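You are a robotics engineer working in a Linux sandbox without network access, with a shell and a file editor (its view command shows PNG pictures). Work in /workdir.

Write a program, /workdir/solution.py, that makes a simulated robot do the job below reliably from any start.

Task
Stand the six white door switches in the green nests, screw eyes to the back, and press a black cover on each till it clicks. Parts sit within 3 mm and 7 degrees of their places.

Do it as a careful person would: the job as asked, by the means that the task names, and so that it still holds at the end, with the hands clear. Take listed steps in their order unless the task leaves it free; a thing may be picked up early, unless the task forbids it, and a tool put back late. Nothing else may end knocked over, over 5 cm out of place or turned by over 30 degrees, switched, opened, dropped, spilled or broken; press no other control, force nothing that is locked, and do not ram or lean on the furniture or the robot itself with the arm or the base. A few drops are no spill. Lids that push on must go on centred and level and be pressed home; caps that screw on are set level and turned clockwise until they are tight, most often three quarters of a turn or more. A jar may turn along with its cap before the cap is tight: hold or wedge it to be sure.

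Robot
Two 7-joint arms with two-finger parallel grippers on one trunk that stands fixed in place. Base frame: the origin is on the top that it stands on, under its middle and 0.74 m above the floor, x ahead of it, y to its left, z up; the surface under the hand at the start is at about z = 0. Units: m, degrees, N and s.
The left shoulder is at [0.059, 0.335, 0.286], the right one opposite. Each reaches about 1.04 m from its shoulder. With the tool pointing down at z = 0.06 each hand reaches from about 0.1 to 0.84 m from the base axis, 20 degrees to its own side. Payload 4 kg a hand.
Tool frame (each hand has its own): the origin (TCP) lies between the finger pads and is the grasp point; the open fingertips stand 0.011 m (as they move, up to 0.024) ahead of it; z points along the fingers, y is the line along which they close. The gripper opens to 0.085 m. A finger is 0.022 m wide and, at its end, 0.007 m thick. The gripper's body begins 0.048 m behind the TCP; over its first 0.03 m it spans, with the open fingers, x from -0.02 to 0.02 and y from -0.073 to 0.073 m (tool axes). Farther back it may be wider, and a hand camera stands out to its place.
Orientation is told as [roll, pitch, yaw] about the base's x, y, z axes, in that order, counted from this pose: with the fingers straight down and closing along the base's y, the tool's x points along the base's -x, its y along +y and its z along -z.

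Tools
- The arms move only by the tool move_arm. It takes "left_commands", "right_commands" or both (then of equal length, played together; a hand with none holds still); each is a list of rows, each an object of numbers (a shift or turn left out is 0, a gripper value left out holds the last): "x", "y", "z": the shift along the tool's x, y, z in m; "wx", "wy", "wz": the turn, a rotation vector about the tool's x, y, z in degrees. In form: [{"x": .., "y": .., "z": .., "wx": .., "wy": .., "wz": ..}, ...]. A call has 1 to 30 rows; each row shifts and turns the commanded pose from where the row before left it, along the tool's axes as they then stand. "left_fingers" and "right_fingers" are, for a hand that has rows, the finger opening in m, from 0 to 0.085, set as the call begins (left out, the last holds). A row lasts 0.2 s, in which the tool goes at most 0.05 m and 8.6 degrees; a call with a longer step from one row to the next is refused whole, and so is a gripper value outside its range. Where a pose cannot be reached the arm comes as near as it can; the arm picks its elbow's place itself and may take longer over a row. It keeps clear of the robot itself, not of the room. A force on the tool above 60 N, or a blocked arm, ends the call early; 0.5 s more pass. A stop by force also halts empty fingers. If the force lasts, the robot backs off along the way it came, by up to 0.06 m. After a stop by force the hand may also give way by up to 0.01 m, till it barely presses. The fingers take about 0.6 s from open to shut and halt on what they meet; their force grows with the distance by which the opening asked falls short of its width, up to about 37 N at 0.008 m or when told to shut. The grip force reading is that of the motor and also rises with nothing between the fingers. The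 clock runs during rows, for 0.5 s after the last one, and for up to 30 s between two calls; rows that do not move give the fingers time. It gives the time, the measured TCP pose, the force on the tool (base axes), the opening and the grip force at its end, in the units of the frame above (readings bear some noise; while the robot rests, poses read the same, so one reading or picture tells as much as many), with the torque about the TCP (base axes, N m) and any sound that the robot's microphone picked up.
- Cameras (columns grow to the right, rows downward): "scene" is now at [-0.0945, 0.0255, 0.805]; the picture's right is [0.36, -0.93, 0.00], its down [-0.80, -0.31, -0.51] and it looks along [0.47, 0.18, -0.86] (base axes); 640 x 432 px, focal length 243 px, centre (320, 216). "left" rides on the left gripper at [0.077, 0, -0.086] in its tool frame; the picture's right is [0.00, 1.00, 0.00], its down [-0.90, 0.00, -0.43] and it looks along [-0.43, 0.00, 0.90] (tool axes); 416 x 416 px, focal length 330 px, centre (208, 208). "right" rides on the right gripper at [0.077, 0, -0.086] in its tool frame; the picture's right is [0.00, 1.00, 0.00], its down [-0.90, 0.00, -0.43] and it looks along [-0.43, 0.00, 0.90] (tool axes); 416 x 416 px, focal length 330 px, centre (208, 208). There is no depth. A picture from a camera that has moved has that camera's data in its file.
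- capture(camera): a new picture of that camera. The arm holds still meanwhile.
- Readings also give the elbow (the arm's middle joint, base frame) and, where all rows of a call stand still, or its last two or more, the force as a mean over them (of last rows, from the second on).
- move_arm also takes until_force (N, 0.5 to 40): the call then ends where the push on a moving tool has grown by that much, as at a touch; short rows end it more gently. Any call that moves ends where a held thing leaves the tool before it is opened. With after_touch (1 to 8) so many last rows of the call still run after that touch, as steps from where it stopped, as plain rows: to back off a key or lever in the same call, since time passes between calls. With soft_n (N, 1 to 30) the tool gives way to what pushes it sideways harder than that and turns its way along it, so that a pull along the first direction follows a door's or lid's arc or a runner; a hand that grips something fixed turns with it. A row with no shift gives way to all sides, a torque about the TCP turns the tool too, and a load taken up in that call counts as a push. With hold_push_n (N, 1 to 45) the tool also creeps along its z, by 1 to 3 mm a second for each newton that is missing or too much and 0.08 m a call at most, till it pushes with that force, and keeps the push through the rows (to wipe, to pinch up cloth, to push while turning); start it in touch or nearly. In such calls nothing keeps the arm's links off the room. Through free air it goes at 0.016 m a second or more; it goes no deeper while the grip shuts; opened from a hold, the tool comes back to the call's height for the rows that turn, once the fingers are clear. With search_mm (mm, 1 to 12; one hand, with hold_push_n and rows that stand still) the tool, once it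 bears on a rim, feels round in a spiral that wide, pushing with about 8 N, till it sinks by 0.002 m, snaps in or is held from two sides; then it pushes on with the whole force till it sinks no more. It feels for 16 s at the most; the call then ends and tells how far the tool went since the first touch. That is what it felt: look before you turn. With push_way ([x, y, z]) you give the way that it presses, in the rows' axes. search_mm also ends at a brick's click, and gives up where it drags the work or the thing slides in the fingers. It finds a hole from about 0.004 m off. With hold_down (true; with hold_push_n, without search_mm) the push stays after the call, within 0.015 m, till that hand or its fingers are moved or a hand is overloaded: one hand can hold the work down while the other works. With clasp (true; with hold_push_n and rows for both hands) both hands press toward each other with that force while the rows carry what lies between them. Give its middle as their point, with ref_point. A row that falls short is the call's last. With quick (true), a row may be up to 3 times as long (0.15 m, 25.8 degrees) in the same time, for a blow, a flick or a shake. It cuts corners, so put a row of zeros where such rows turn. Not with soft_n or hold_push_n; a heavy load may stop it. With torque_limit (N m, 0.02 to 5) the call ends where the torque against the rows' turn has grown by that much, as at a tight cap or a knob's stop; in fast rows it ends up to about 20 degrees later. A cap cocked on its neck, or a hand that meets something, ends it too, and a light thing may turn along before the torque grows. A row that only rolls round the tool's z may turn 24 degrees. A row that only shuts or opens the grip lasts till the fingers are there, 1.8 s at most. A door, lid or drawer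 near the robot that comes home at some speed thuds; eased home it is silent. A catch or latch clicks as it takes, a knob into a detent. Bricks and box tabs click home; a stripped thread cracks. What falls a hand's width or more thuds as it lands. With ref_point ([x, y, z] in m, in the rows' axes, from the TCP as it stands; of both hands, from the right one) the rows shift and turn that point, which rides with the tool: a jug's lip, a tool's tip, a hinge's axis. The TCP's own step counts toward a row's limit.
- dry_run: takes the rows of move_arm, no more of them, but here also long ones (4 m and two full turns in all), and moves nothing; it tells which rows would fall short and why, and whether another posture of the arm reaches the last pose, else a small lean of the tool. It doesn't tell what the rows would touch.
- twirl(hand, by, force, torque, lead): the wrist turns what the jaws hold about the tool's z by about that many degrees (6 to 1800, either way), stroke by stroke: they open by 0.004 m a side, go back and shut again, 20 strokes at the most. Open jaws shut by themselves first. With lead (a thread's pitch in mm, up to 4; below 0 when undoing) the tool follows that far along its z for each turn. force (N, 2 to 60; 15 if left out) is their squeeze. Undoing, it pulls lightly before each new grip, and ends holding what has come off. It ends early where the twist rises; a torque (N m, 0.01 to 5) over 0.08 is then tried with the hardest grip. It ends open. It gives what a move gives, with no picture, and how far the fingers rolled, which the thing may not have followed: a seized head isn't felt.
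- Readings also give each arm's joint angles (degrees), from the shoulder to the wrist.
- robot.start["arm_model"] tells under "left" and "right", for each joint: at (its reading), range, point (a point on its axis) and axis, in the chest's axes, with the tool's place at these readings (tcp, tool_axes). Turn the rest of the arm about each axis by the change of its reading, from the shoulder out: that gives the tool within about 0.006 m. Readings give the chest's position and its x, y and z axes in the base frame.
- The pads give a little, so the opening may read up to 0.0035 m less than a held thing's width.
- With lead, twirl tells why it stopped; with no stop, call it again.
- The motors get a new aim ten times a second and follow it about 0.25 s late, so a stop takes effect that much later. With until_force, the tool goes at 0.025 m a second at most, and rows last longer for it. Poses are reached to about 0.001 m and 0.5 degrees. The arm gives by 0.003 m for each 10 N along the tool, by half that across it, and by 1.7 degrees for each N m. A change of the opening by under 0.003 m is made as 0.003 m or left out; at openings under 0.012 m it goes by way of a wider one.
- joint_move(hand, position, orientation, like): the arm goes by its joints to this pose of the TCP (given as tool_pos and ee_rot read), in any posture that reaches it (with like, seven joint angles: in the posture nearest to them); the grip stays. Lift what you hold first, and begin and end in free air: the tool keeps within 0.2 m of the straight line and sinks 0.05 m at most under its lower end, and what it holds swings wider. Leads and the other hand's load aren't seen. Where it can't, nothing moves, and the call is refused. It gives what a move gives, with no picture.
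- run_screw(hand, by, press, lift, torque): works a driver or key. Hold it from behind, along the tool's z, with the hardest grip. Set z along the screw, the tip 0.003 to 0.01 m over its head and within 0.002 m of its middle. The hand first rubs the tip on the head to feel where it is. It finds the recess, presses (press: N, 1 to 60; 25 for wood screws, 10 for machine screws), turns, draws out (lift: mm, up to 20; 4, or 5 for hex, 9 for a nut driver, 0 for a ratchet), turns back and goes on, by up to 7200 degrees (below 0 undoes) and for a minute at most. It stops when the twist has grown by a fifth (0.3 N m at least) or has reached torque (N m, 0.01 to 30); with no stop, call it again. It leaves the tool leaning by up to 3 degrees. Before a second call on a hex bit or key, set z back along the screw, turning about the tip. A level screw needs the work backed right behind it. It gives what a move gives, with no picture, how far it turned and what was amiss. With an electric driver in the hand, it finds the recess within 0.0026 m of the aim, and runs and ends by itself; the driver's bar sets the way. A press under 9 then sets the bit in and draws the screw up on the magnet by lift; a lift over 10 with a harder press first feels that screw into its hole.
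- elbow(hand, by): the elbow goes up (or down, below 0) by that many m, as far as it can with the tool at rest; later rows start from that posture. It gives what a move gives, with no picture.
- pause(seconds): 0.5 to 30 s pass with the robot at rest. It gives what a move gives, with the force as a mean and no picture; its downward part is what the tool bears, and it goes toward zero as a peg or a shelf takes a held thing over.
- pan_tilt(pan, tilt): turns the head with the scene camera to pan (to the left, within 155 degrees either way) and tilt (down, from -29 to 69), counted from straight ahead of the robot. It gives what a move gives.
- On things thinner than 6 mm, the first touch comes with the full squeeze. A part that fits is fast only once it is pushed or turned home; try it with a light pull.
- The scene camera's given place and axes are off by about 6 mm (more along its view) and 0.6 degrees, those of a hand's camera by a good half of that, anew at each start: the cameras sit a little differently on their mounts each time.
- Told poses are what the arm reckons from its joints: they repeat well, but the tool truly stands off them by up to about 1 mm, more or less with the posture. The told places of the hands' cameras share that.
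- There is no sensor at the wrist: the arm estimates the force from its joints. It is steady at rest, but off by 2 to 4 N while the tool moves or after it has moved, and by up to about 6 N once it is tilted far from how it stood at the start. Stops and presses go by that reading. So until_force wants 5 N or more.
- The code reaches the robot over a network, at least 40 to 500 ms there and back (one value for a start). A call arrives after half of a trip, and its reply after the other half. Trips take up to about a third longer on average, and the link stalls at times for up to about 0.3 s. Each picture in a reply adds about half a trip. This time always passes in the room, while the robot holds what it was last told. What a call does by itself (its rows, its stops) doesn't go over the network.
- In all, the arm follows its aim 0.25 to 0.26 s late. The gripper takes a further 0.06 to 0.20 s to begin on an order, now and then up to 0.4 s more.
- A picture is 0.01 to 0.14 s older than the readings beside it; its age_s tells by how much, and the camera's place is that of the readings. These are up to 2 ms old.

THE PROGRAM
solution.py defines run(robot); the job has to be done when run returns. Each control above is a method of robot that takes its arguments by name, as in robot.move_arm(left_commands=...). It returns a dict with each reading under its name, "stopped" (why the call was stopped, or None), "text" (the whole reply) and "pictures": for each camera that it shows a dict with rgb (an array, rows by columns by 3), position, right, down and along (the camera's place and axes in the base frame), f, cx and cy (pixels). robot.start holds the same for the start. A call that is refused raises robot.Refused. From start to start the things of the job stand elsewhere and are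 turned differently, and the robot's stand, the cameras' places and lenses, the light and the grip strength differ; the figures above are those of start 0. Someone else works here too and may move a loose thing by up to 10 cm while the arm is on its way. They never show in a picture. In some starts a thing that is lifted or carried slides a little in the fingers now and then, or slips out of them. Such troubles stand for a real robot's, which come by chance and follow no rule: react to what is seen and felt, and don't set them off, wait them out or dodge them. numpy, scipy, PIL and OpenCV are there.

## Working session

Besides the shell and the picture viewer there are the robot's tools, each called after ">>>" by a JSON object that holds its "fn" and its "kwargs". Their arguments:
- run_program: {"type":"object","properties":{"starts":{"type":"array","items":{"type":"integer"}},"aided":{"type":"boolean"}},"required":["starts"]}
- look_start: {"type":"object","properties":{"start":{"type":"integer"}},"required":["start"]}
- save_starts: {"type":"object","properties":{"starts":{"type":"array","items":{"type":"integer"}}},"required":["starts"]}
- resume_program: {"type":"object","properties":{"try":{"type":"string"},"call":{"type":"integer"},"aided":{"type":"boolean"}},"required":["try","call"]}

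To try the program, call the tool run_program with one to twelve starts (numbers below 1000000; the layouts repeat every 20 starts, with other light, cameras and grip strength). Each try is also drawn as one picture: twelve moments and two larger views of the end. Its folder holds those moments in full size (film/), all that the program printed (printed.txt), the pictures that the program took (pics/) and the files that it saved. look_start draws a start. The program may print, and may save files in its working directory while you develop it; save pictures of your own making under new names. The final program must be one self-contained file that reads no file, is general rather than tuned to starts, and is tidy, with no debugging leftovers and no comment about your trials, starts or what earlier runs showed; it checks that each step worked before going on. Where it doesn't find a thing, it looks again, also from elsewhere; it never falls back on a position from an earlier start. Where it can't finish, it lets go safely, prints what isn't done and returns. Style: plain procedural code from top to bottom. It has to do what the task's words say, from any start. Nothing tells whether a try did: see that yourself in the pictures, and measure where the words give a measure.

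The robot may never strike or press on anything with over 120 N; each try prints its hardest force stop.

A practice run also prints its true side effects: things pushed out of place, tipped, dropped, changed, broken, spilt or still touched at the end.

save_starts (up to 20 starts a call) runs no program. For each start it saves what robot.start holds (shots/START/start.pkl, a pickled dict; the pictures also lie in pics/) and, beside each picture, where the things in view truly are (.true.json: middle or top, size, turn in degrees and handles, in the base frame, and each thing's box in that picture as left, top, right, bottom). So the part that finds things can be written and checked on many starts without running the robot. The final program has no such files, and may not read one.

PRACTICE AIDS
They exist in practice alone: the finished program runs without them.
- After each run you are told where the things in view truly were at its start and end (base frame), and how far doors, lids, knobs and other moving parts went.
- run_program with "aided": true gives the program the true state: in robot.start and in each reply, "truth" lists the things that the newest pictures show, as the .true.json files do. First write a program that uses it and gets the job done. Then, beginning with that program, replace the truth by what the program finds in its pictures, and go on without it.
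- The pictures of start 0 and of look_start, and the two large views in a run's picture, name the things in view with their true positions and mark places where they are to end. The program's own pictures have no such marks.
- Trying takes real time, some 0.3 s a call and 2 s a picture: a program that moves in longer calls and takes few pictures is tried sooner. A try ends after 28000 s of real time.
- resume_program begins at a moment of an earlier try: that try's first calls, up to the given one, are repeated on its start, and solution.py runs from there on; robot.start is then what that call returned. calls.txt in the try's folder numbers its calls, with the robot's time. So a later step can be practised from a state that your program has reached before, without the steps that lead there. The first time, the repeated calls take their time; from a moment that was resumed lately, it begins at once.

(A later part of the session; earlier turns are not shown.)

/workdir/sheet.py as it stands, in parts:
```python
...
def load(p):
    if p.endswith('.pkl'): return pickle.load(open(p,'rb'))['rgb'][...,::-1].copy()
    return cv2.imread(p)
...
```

View /workdir/v/a.png

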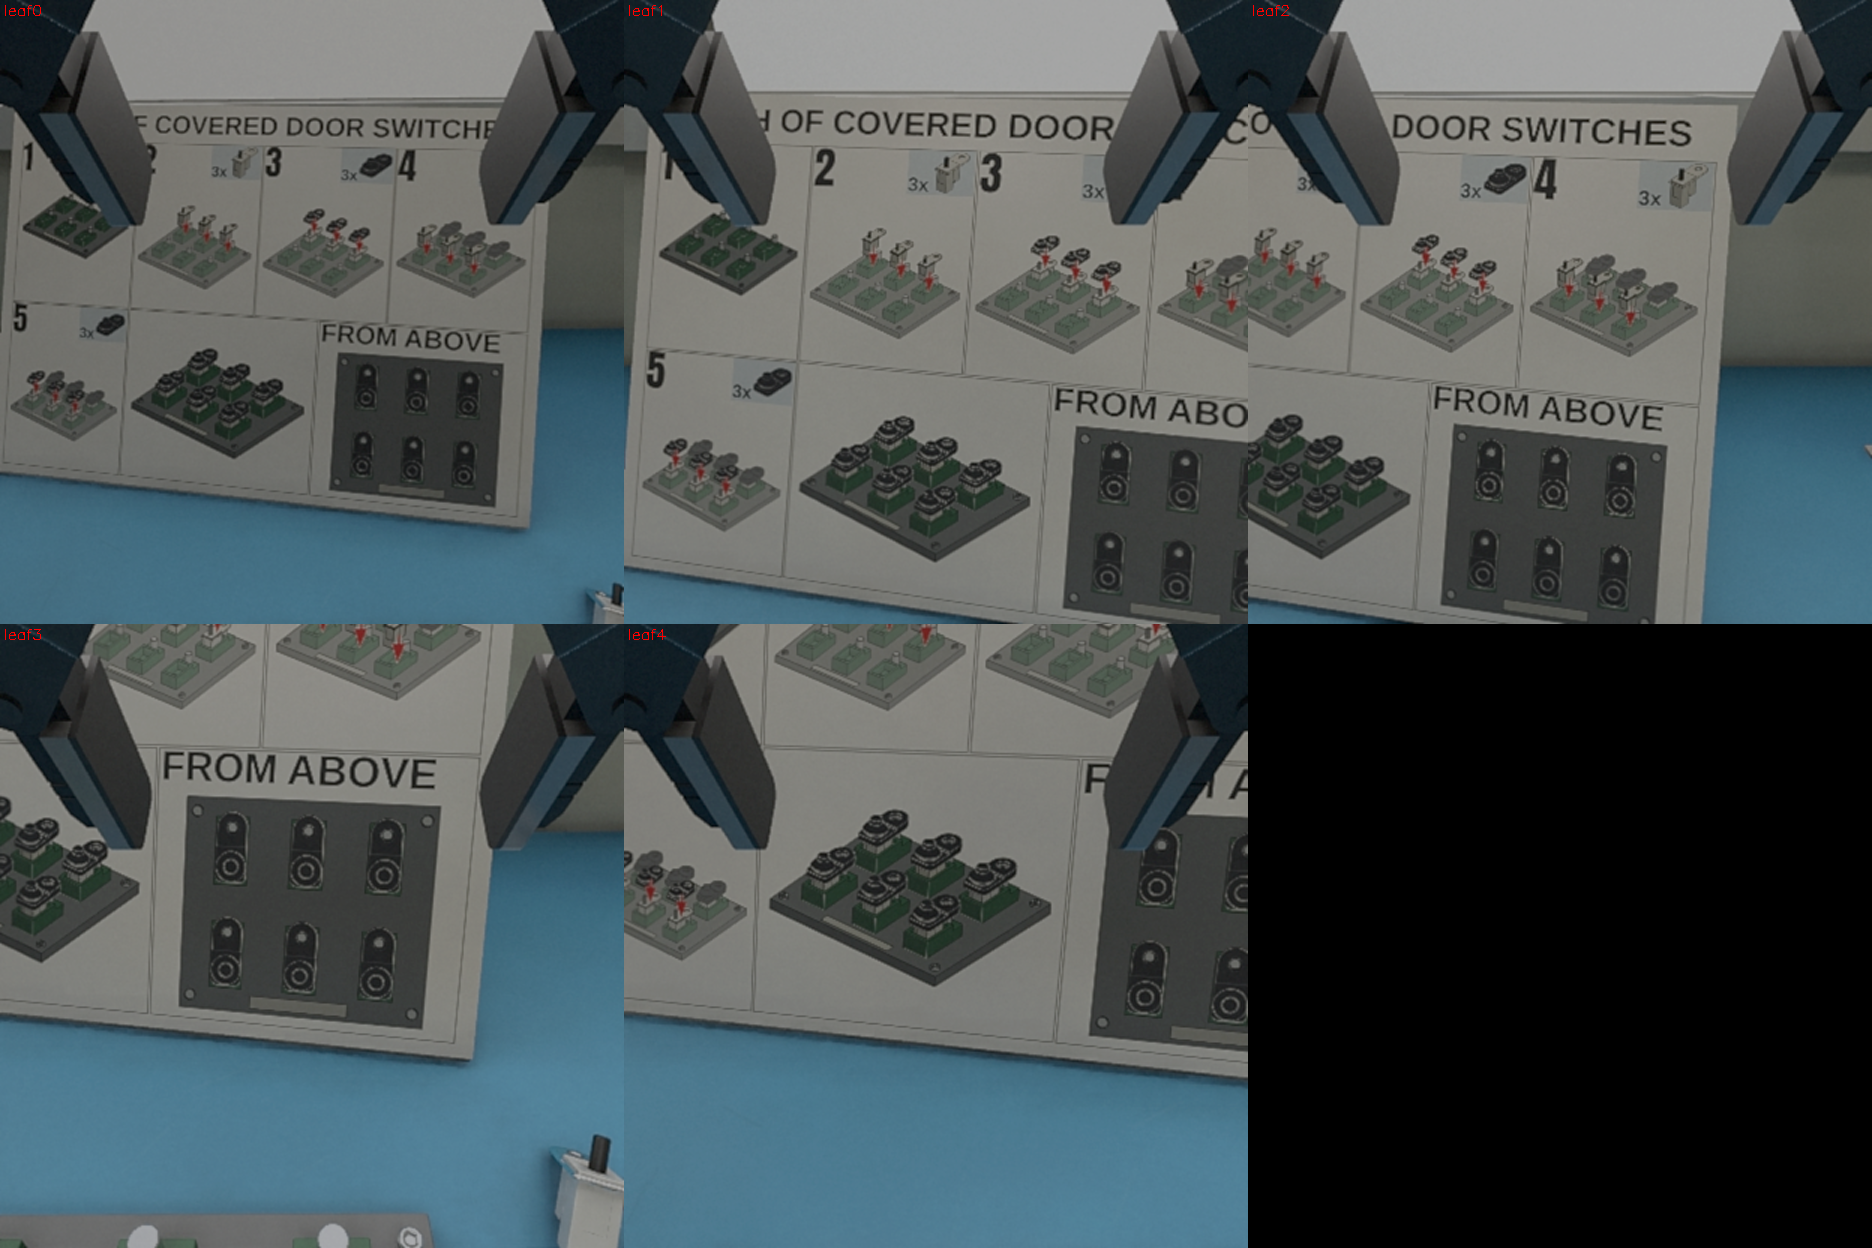

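View /workdir/v/b.png

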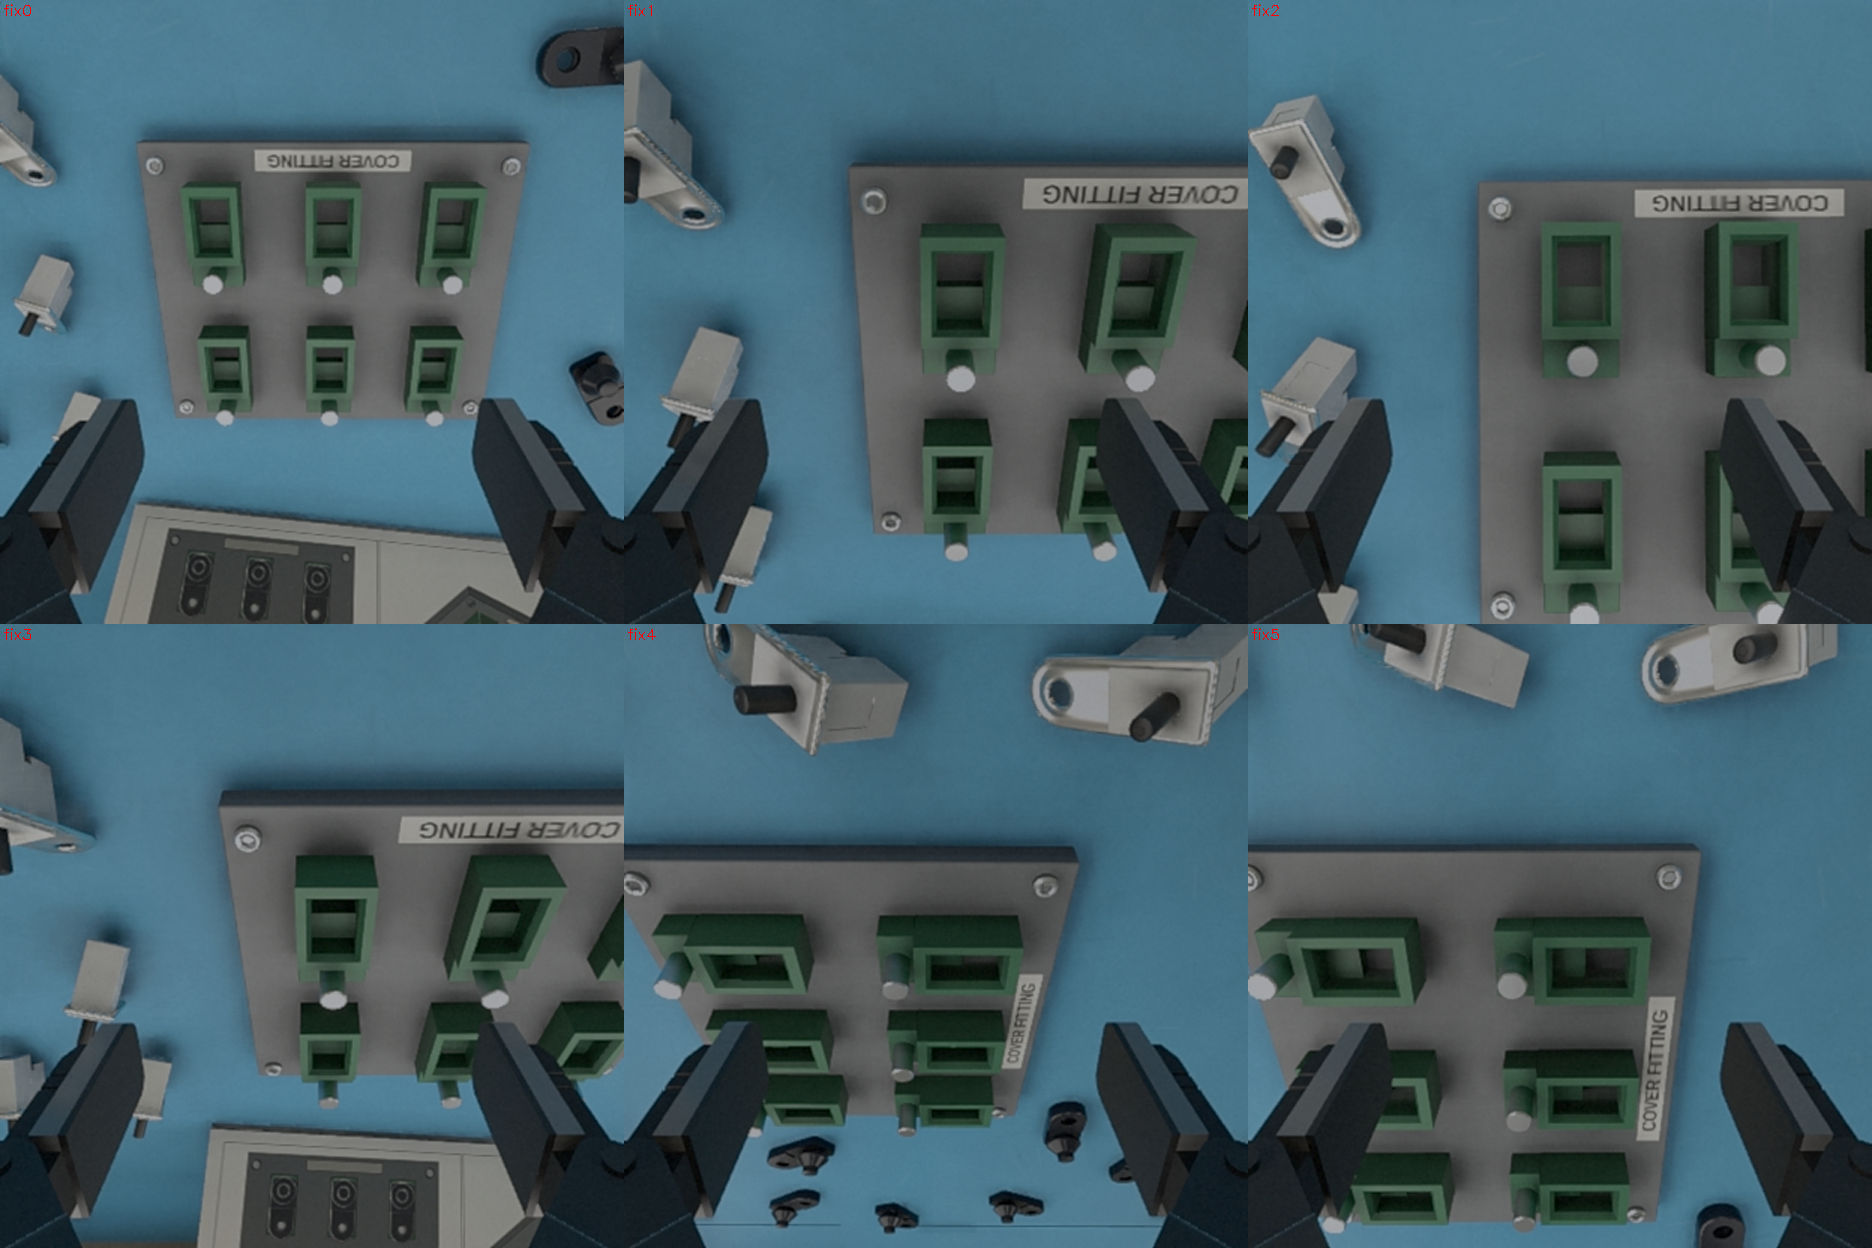

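View /workdir/v/c.png

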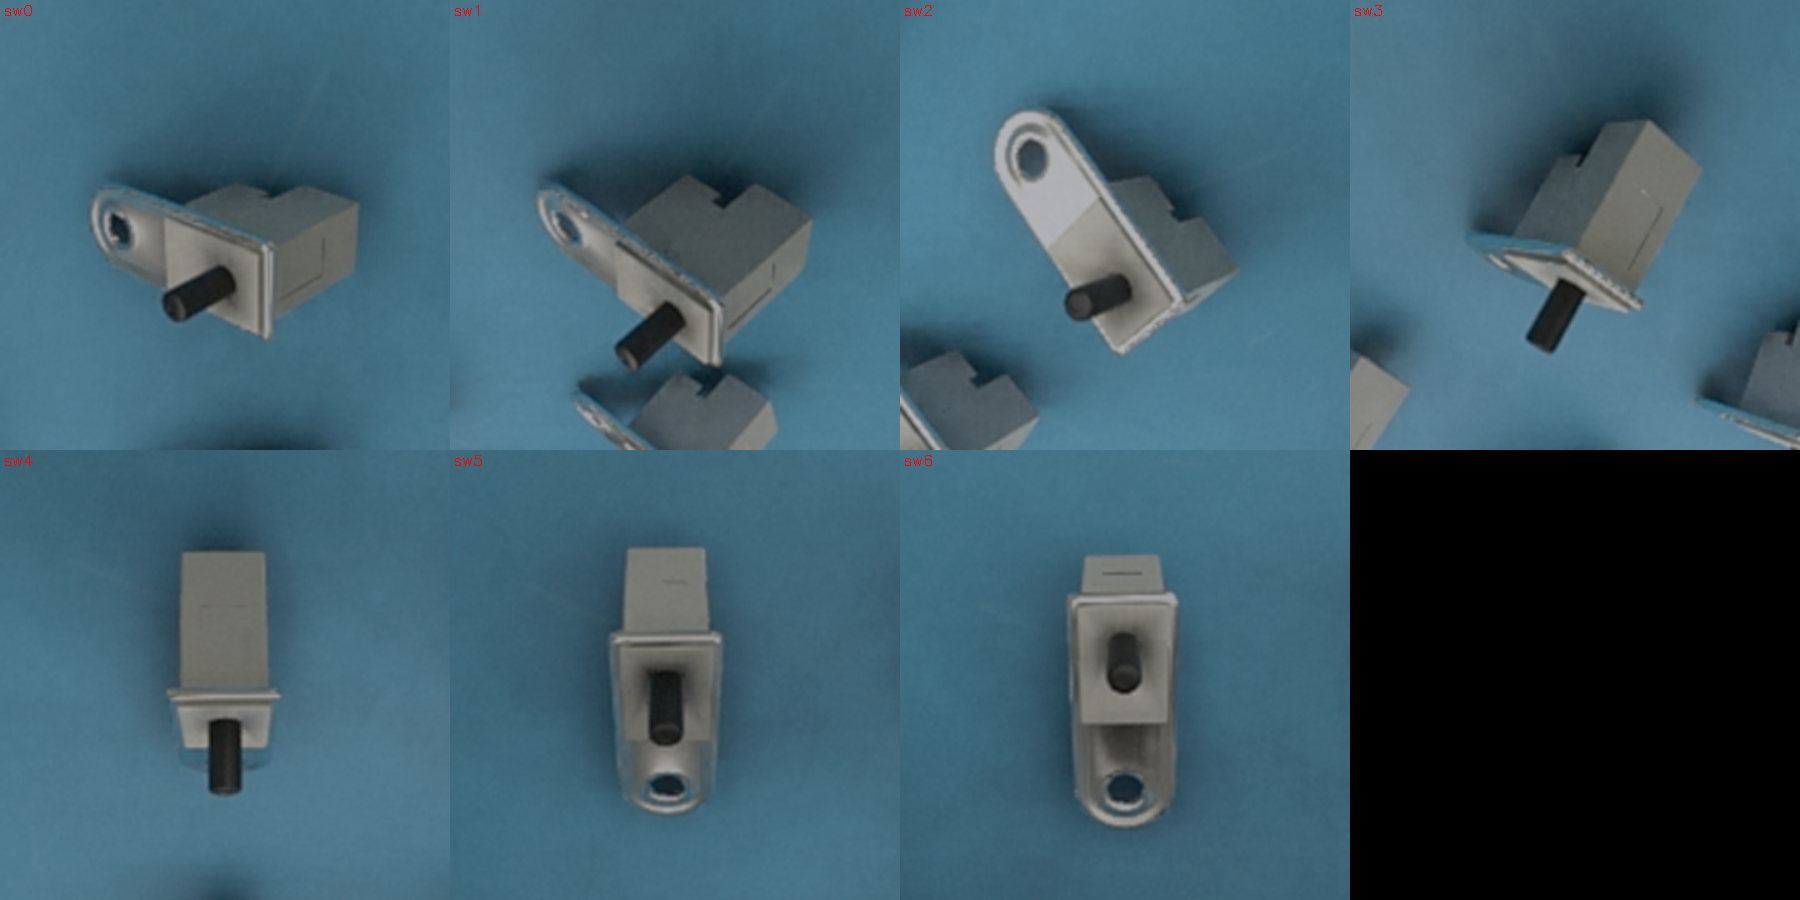

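View /workdir/v/d.png

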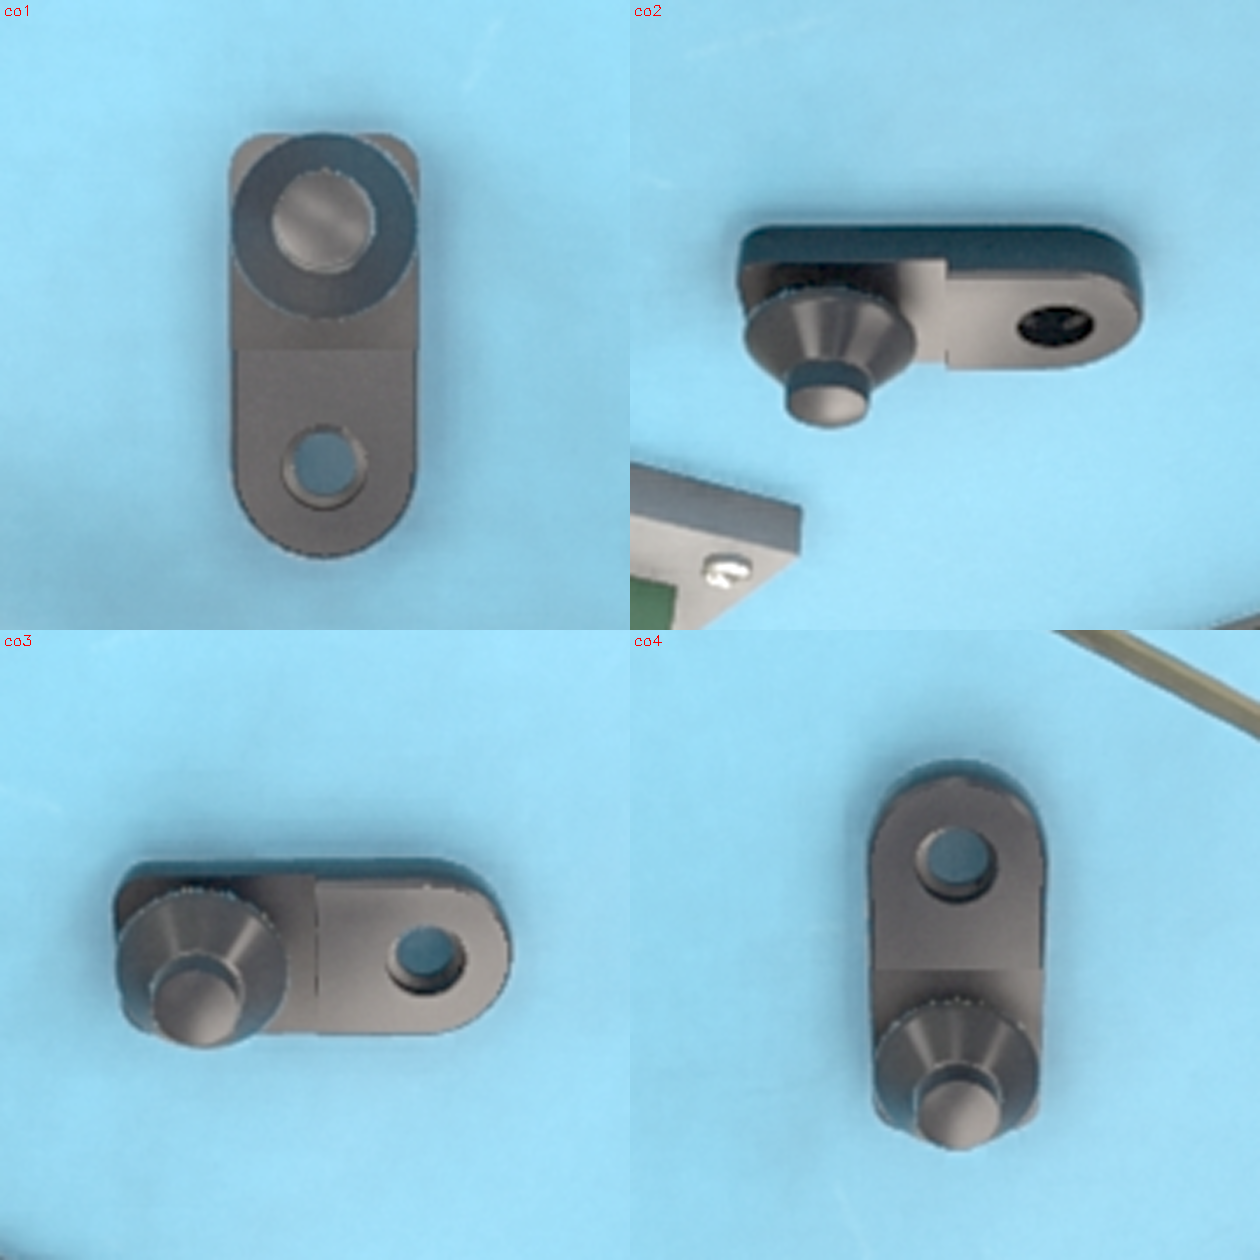

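```bash
cd /workdir; cat > zoom.py <<'EOF'
import pickle,cv2,numpy as np
def zoom(pic,box,sc=8,gamma=0.6,step=10):
    if isinstance(pic,str): pic=pickle.load(open(pic,'rb'))
    im=pic['rgb'][box[1]:box[3],box[0]:box[2],::-1]
    im=(255*(im/255.)**gamma).astype(np.uint8)
    im=cv2.resize(im,None,fx=sc,fy=sc,interpolation=cv2.INTER_CUBIC)
    for u in range(-(-box[0]//step)*step,box[2],step):
        x=int((u-box[0])*sc); cv2.line(im,(x,0),(x,8),(0,0,255),1); cv2.putText(im,str(u),(x-10,20),0,0.35,(0,0,255),1)
        for v in range(-(-box[1]//step)*step,box[3],step):
            cv2.circle(im,(x,int((v-box[1])*sc)),1,(0,0,255),-1)
    for v in range(-(-box[1]//step)*step,box[3],step):
        y=int((v-box[1])*sc); cv2.putText(im,str(v),(0,y+4),0,0.35,(0,0,255),1)
    return im
EOF
python3 -c "
from zoom import *
d='runs/002_start0/'
a=zoom(d+'fix2.pkl',(140,110,290,260),6); b=zoom(d+'fix5.pkl',(150,140,310,290),6)
cv2.imwrite('v/a.png',np.hstack([a,b]))
for n in ['fix2','fix5','sw1']:
    p=pickle.load(open(d+n+'.pkl','rb')); print({k:v for k,v in p.items() if k not in('rgb','truth')})
"
```

```text
{'position': array([0.289 , 0.0675, 0.1707]), 'right': array([0.0046, 1.    , 0.0011]), 'down': array([ 0.9999, -0.0047,  0.0105]), 'along': array([ 0.0105,  0.0011, -0.9999]), 'f': 329.8, 'cx': 208.0, 'cy': 208.0, 'age_s': 0.11}
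{'position': array([0.2894, 0.0025, 0.1552]), 'right': array([-1.    ,  0.0033, -0.0017]), 'down': array([0.0022, 0.9012, 0.4334]), 'along': array([ 0.003 ,  0.4334, -0.9013]), 'f': 329.8, 'cx': 208.0, 'cy': 208.0, 'age_s': 0.089}
{'position': array([ 0.2426, -0.1803,  0.1051]), 'right': array([-1.0e+00, -1.0e-04,  5.1e-03]), 'down': array([0.0037, 0.6775, 0.7355]), 'along': array([-0.0035,  0.7355, -0.6775]), 'f': 329.8, 'cx': 208.0, 'cy': 208.0, 'age_s': 0.107}
```

View /workdir/v/a.png

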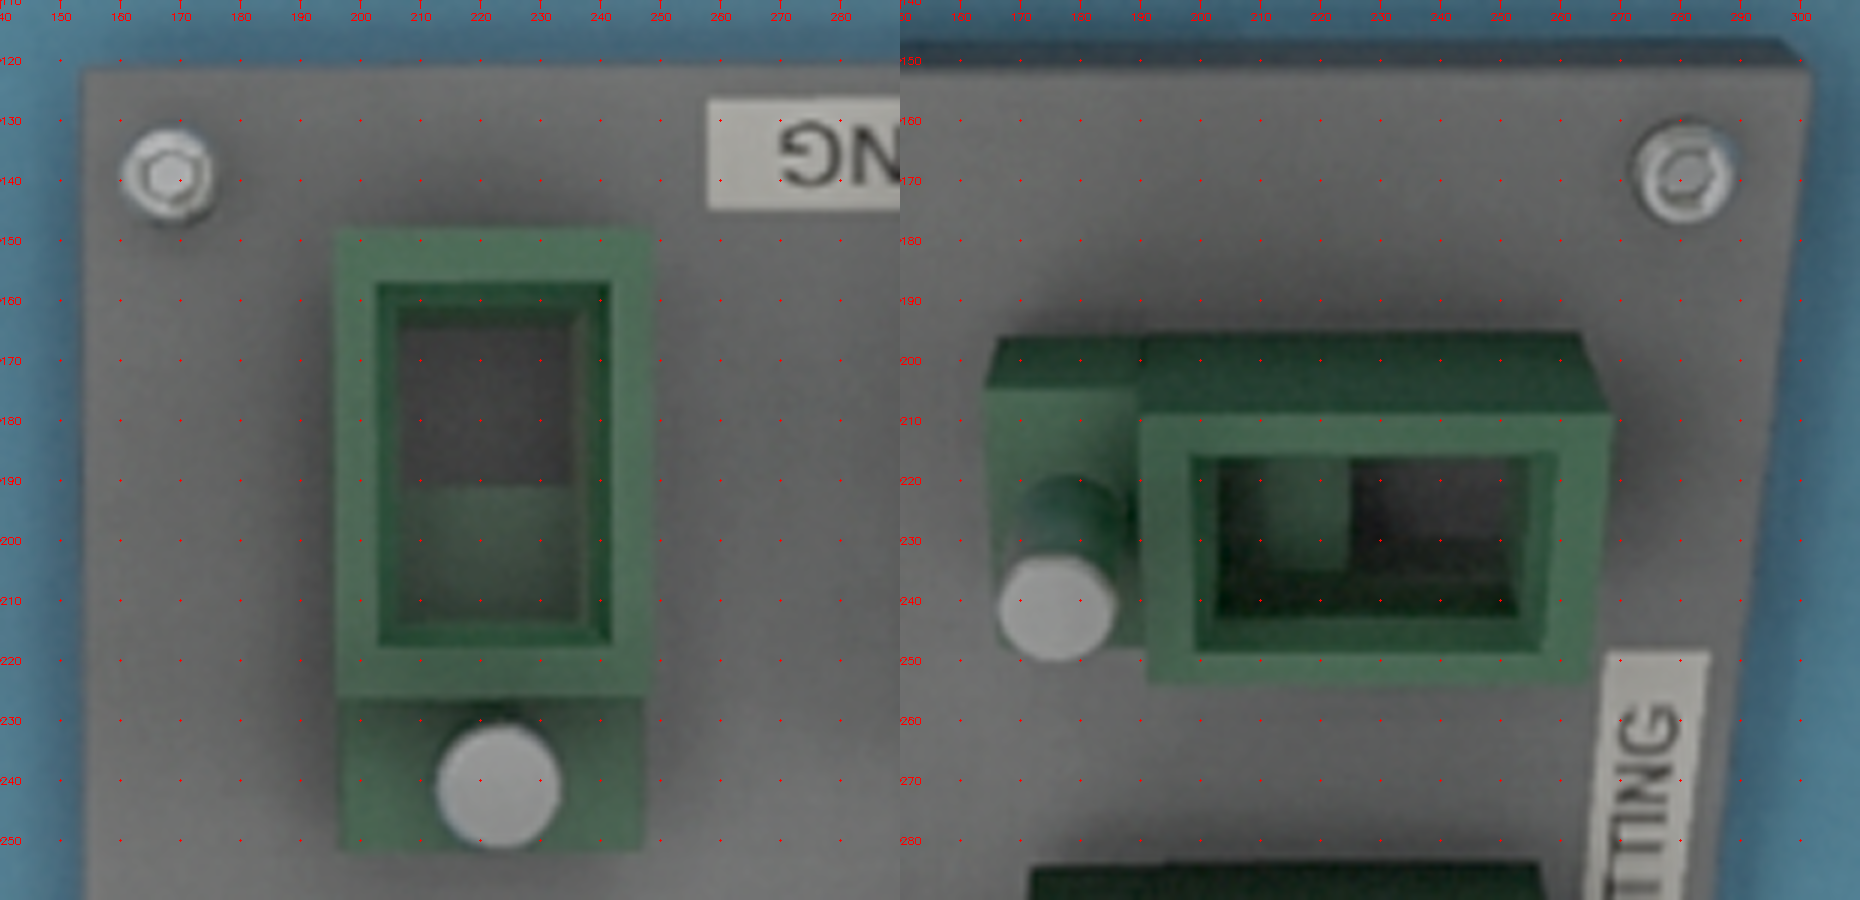

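```bash
cd /workdir; cat > tri.py <<'EOF'
import pickle,numpy as np
d='runs/002_start0/'
def L(n): return pickle.load(open(d+n+'.pkl','rb'))
def ray(p,u,v):
    r=p['along']+p['right']*(u-p['cx'])/p['f']+p['down']*(v-p['cy'])/p['f']; return r/np.linalg.norm(r)
def tri(*obs):
    A=np.zeros((3,3));b=np.zeros(3);rs=[]
    for n,u,v in obs:
        p=L(n);r=ray(p,u,v);M=np.eye(3)-np.outer(r,r);A+=M;b+=M@p['position'];rs.append((M,p['position']))
    X=np.linalg.solve(A,b); return np.round(X*1000,1),np.round([np.linalg.norm(M@(X-c))*1000 for M,c in rs],1)
def atz(n,u,v,z):
    p=L(n);r=ray(p,u,v);return np.round((p['position']+r*(z-p['position'][2])/r[2])*1000,1)
EOF
python3 -c "
from tri import *
print(tri(('fix2',196,148.3),('fix5',269,209)))
print(tri(('fix2',249,148),('fix5',264.5,254)))
print(tri(('fix2',249,226),('fix5',191,254)))
print(tri(('fix2',196,226.3),('fix5',190,209.2)))
print('in',tri(('fix2',202.7,157),('fix5',259.5,215.8)),tri(('fix2',242,217.7),('fix5',199,248.7)))
print('in2',tri(('fix2',238.5,160.5),('fix5',253,243)),tri(('fix2',238.5,214),('fix5',202.8,243)))
print('pin',tri(('fix2',223,241),('fix5',176,241.3)))
print('low',tri(('fix2',197,252),('fix5',164,204.7)))
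print('plate',tri(('fix2',153.5,121.7),('fix5',302,151.7)))
print('screw',tri(('fix2',168,139),('fix5',281,169)))
print('step',tri(('fix2',236,191),('fix5',224.7,235)))
print(atz('fix5',263.5,195,0.008),atz('fix5',263.5,195,0.006))
for (u,v) in [(213,284),(333,284),(453,284),(225,418),(330,418),(435,418)]: print(atz('fix0',u/1.5,v/1.5,0.036))
for (u,v) in [(138,142),(529,143),(176,417),(483,417)]: print(atz('fix0',u/1.5,v/1.5,0.008))
"
python3 -c "
from zoom import *
d='runs/002_start0/'
a=zoom(d+'sw1.pkl',(145,175,275,275),7); b=zoom(d+'sw0.pkl',(145,175,275,275),7)
c=zoom(d+'sw2.pkl',(145,155,275,265),7); e=zoom(d+'sw6.pkl',(145,155,275,275),7)
cv2.imwrite('v/a.png',np.vstack([np.hstack([a,b]),np.hstack([cv2.copyMakeBorder(c,0,70,0,0,0),e])]))
"
```

```text
(array([264.8,  62.7,  31.1]), array([0.4, 0.4]))
(array([264.9,  85.1,  31. ]), array([0.3, 0.3]))
(array([297.8,  85. ,  31.2]), array([0.3, 0.3]))
(array([297.7,  62.5,  31.5]), array([0.4, 0.4]))
in (array([268.6,  65.5,  31.8]), array([0.4, 0.4])) (array([294.2,  82. ,  31.5]), array([0.4, 0.4]))
in2 (array([269.9,  80.9,  28.6]), array([0.2, 0.2])) (array([292.7,  80.8,  28.7]), array([0.5, 0.5]))
pin (array([303.3,  73.6,  38.9]), array([0.3, 0.3]))
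low (array([309.3,  62.8,  26.6]), array([0.5, 0.5]))
plate (array([249.8,  42.4,  16.5]), array([0.5, 0.5]))
screw (array([258.4,  49.4,  18.8]), array([0.3, 0.3]))
step (array([282.6,  80.3,  22.5]), array([0.4, 0.4]))
[262.9  66.3   8. ] [262.5  67.2   6. ]
[304.5  75.3  36. ]
[304.4 127.9  36. ]
[304.2 180.2  36. ]
[377.2  75.1  36. ]
[376.9 127.7  36. ]
[376.6 180.2  36. ]
[248.6  41.8   8. ]
[248.8 213.6   8. ]
[398.4  40.7   8. ]
[397.4 215.8   8. ]
```

View /workdir/v/a.png

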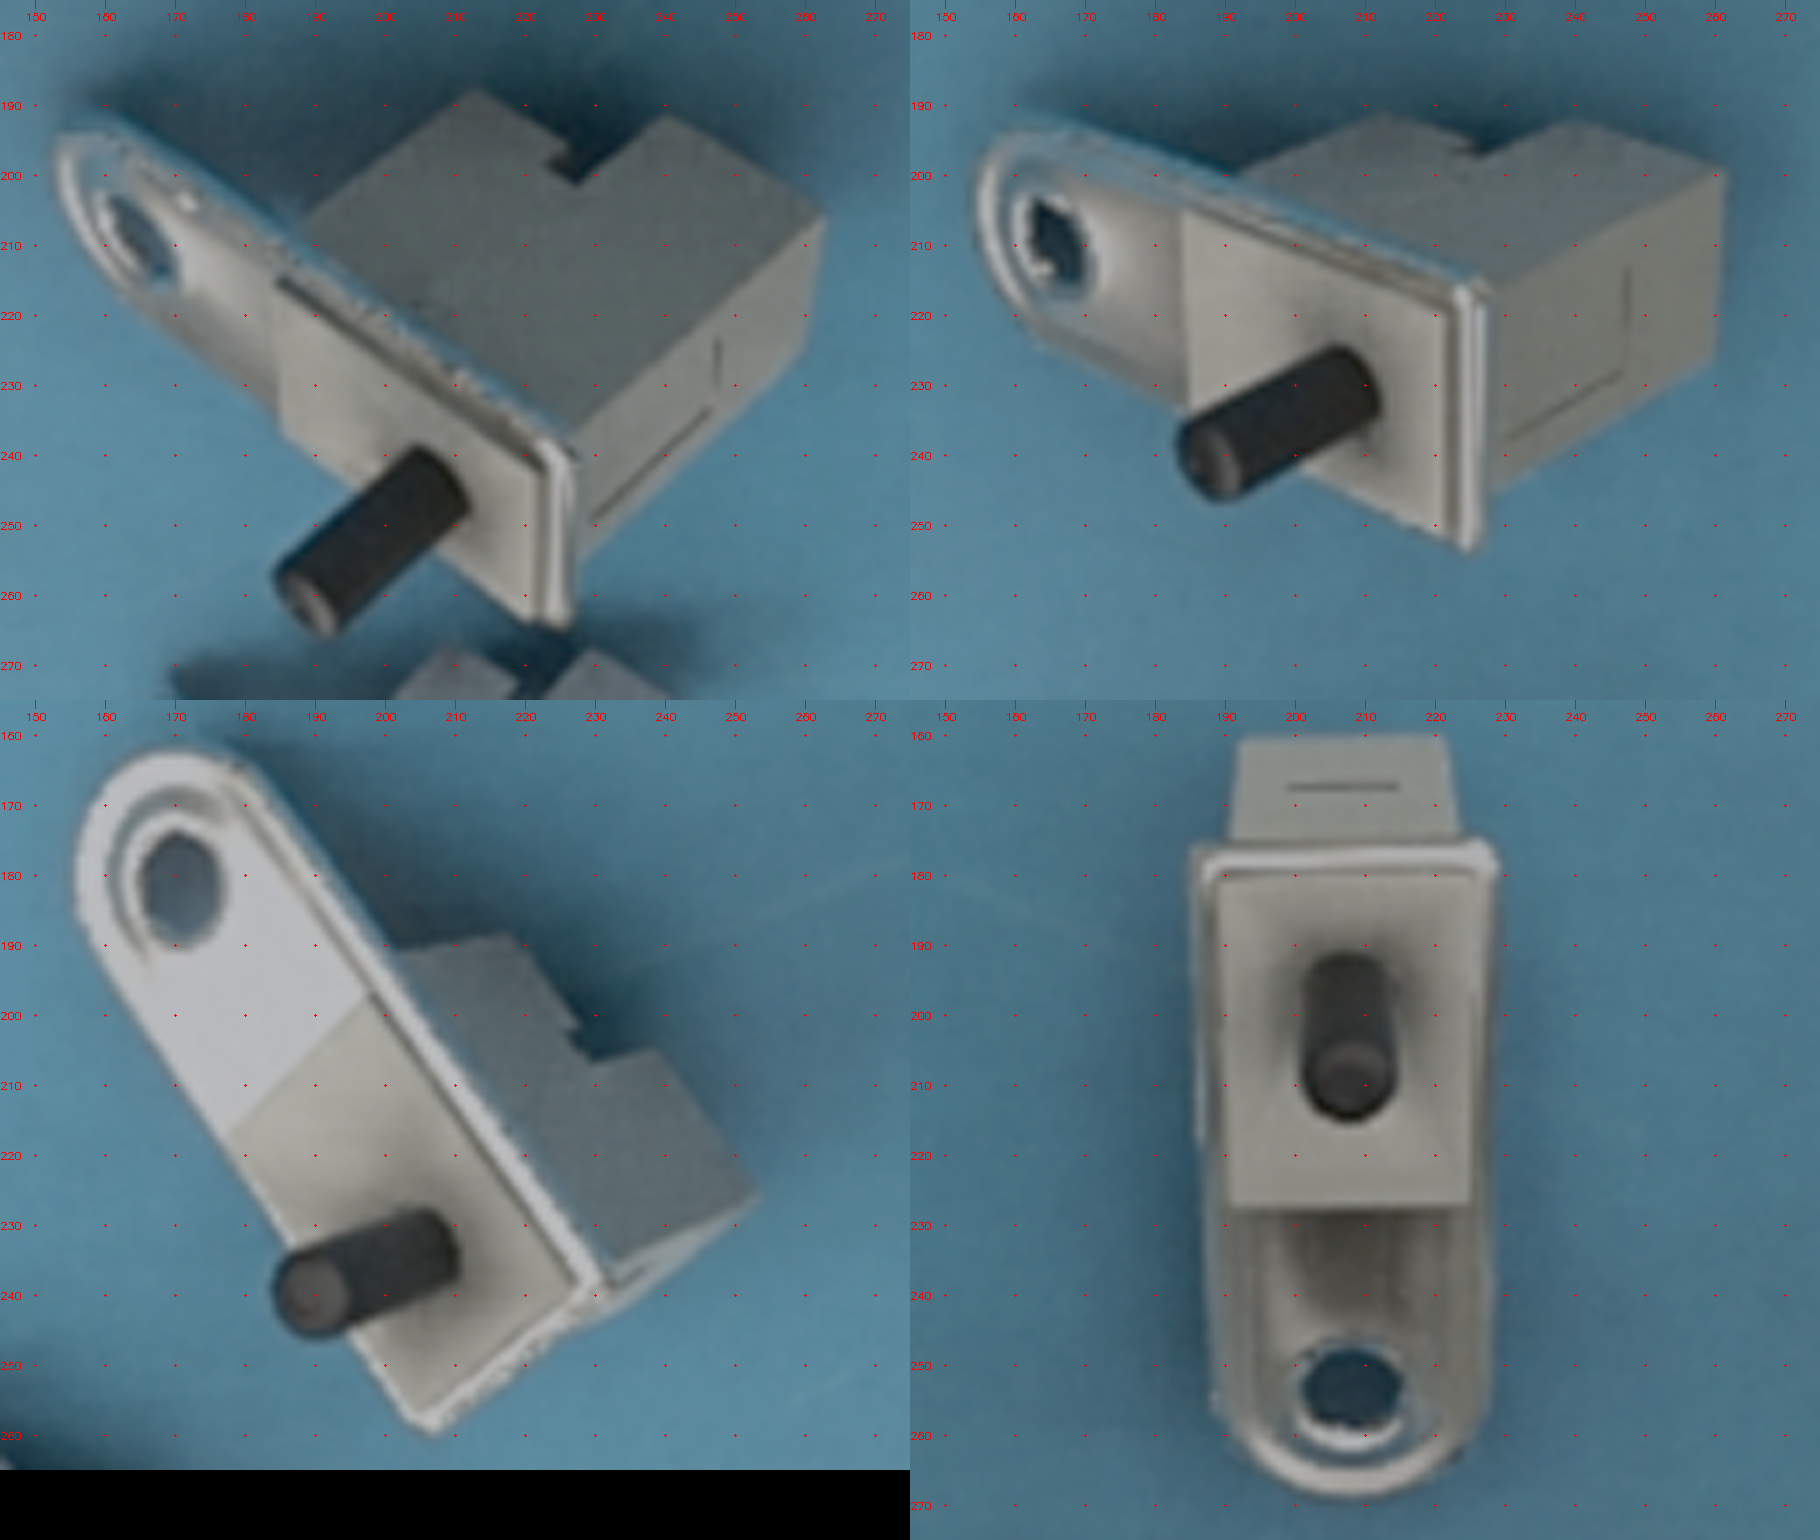

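```bash
cd /workdir; python3 -c "
from tri import *
from scipy.spatial.transform import Rotation as Rot
R=Rot.from_euler('ZY',[1,43],degrees=True).as_matrix()
def T(n,*o):
    X,e=tri(*o); print(n,X,e,np.round(R.T@(X-[242,-76,8]),1))
T('bot front -y',('sw1',263,205.7),('sw0',261.7,199.3),('sw2',253.5,225.5),('sw6',192,160.3))
T('bot front +y',('sw1',260,224.5),('sw0',260,226),('sw6',221.5,160))
T('bot mid -y',('sw1',240.3,191),('sw0',240,191.7),('sw2',238.5,204.3))
T('notch',('sw1',227.5,201.3),('sw0',227,197.5),('sw2',229.5,207))
T('back bot',('sw1',212.8,187.3),('sw0',213,191),('sw2',217.5,188.5))
T('back bot2',('sw1',226.3,196.5),('sw2',228,201.3))
T('eye',('sw1',164.7,209),('sw0',165.5,209),('sw2',170.8,182),('sw6',208,253.5))
T('tip',('sw1',188.5,261),('sw0',187.7,240.7),('sw2',189.7,239.7),('sw6',207.7,209.5))
T('top front -y',('sw1',222,243),('sw0',221.7,220.3),('sw2',227,239),('sw6',189,180.5))
T('top back -y',('sw1',184,216),('sw0',183.7,205),('sw2',197.5,197),('sw6',190.5,227.3))
T('top back +y',('sw1',185,236.5),('sw2',177.7,216.5),('sw6',225,227))
T('fl front +y',('sw1',226,265),('sw0',225,254),('sw2',206.3,260),('sw6',229,176))
T('fl front -y',('sw1',225,238),('sw0',225,215.5),('sw2',231,239),('sw6',185,176))
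"
python3 -c "
from zoom import *
d='runs/002_start0/'
a=zoom(d+'co1.pkl',(145,150,275,285),6); b=zoom(d+'co2.pkl',(140,150,270,285),6)
c=zoom(d+'co3.pkl',(145,150,275,285),6); e=zoom(d+'co4.pkl',(145,150,275,285),6)
cv2.imwrite('v/a.png',np.vstack([np.hstack([a,b]),np.hstack([c,e])]))
"
```

```text
bot front -y [220.7 -83.6  15.3] [0.7 0.8 0.6 1.5] [-20.7  -7.2  -9.3]
bot front +y [220.3 -70.9  14.1] [0.6 0.9 1.2] [-20.    5.5 -10.3]
bot mid -y [228.2 -82.5   5.9] [0.4 0.1 0.4] [ -8.7  -6.3 -11. ]
notch [234.  -82.4  11.9] [0.5 0.2 0.5] [-8.6 -6.3 -2.7]
back bot [239.8 -81.7   2.8] [0.5 0.1 0.6] [ 1.9 -5.7 -5.4]
back bot2 [234.4 -82.2   8.5] [0.2 0.2] [-6.  -6.1 -4.9]
eye [260.8 -77.   11.1] [0.6 0.5 0.9 1.3] [11.6 -1.3 15.1]
tip [249.9 -77.   37. ] [0.5 0.7 0.5 1.3] [-14.   -1.1  26.6]
top front -y [237.7 -83.7  33.9] [0.7 0.8 0.6 1.5] [-20.9  -7.6  15.9]
top back -y [252.1 -83.6  20.7] [0.7 0.7 0.5 1.4] [-1.4 -7.8 16.1]
top back +y [252.2 -70.7  20.6] [0.5 0.8 1. ] [-1.1  5.1 16.2]
fl front +y [235.9 -69.2  33.6] [0.8 0.6 0.5 1.4] [-21.8   6.9  14.6]
fl front -y [236.4 -85.1  33.4] [1.  0.5 1.2 1. ] [-21.5  -9.   14.6]
```

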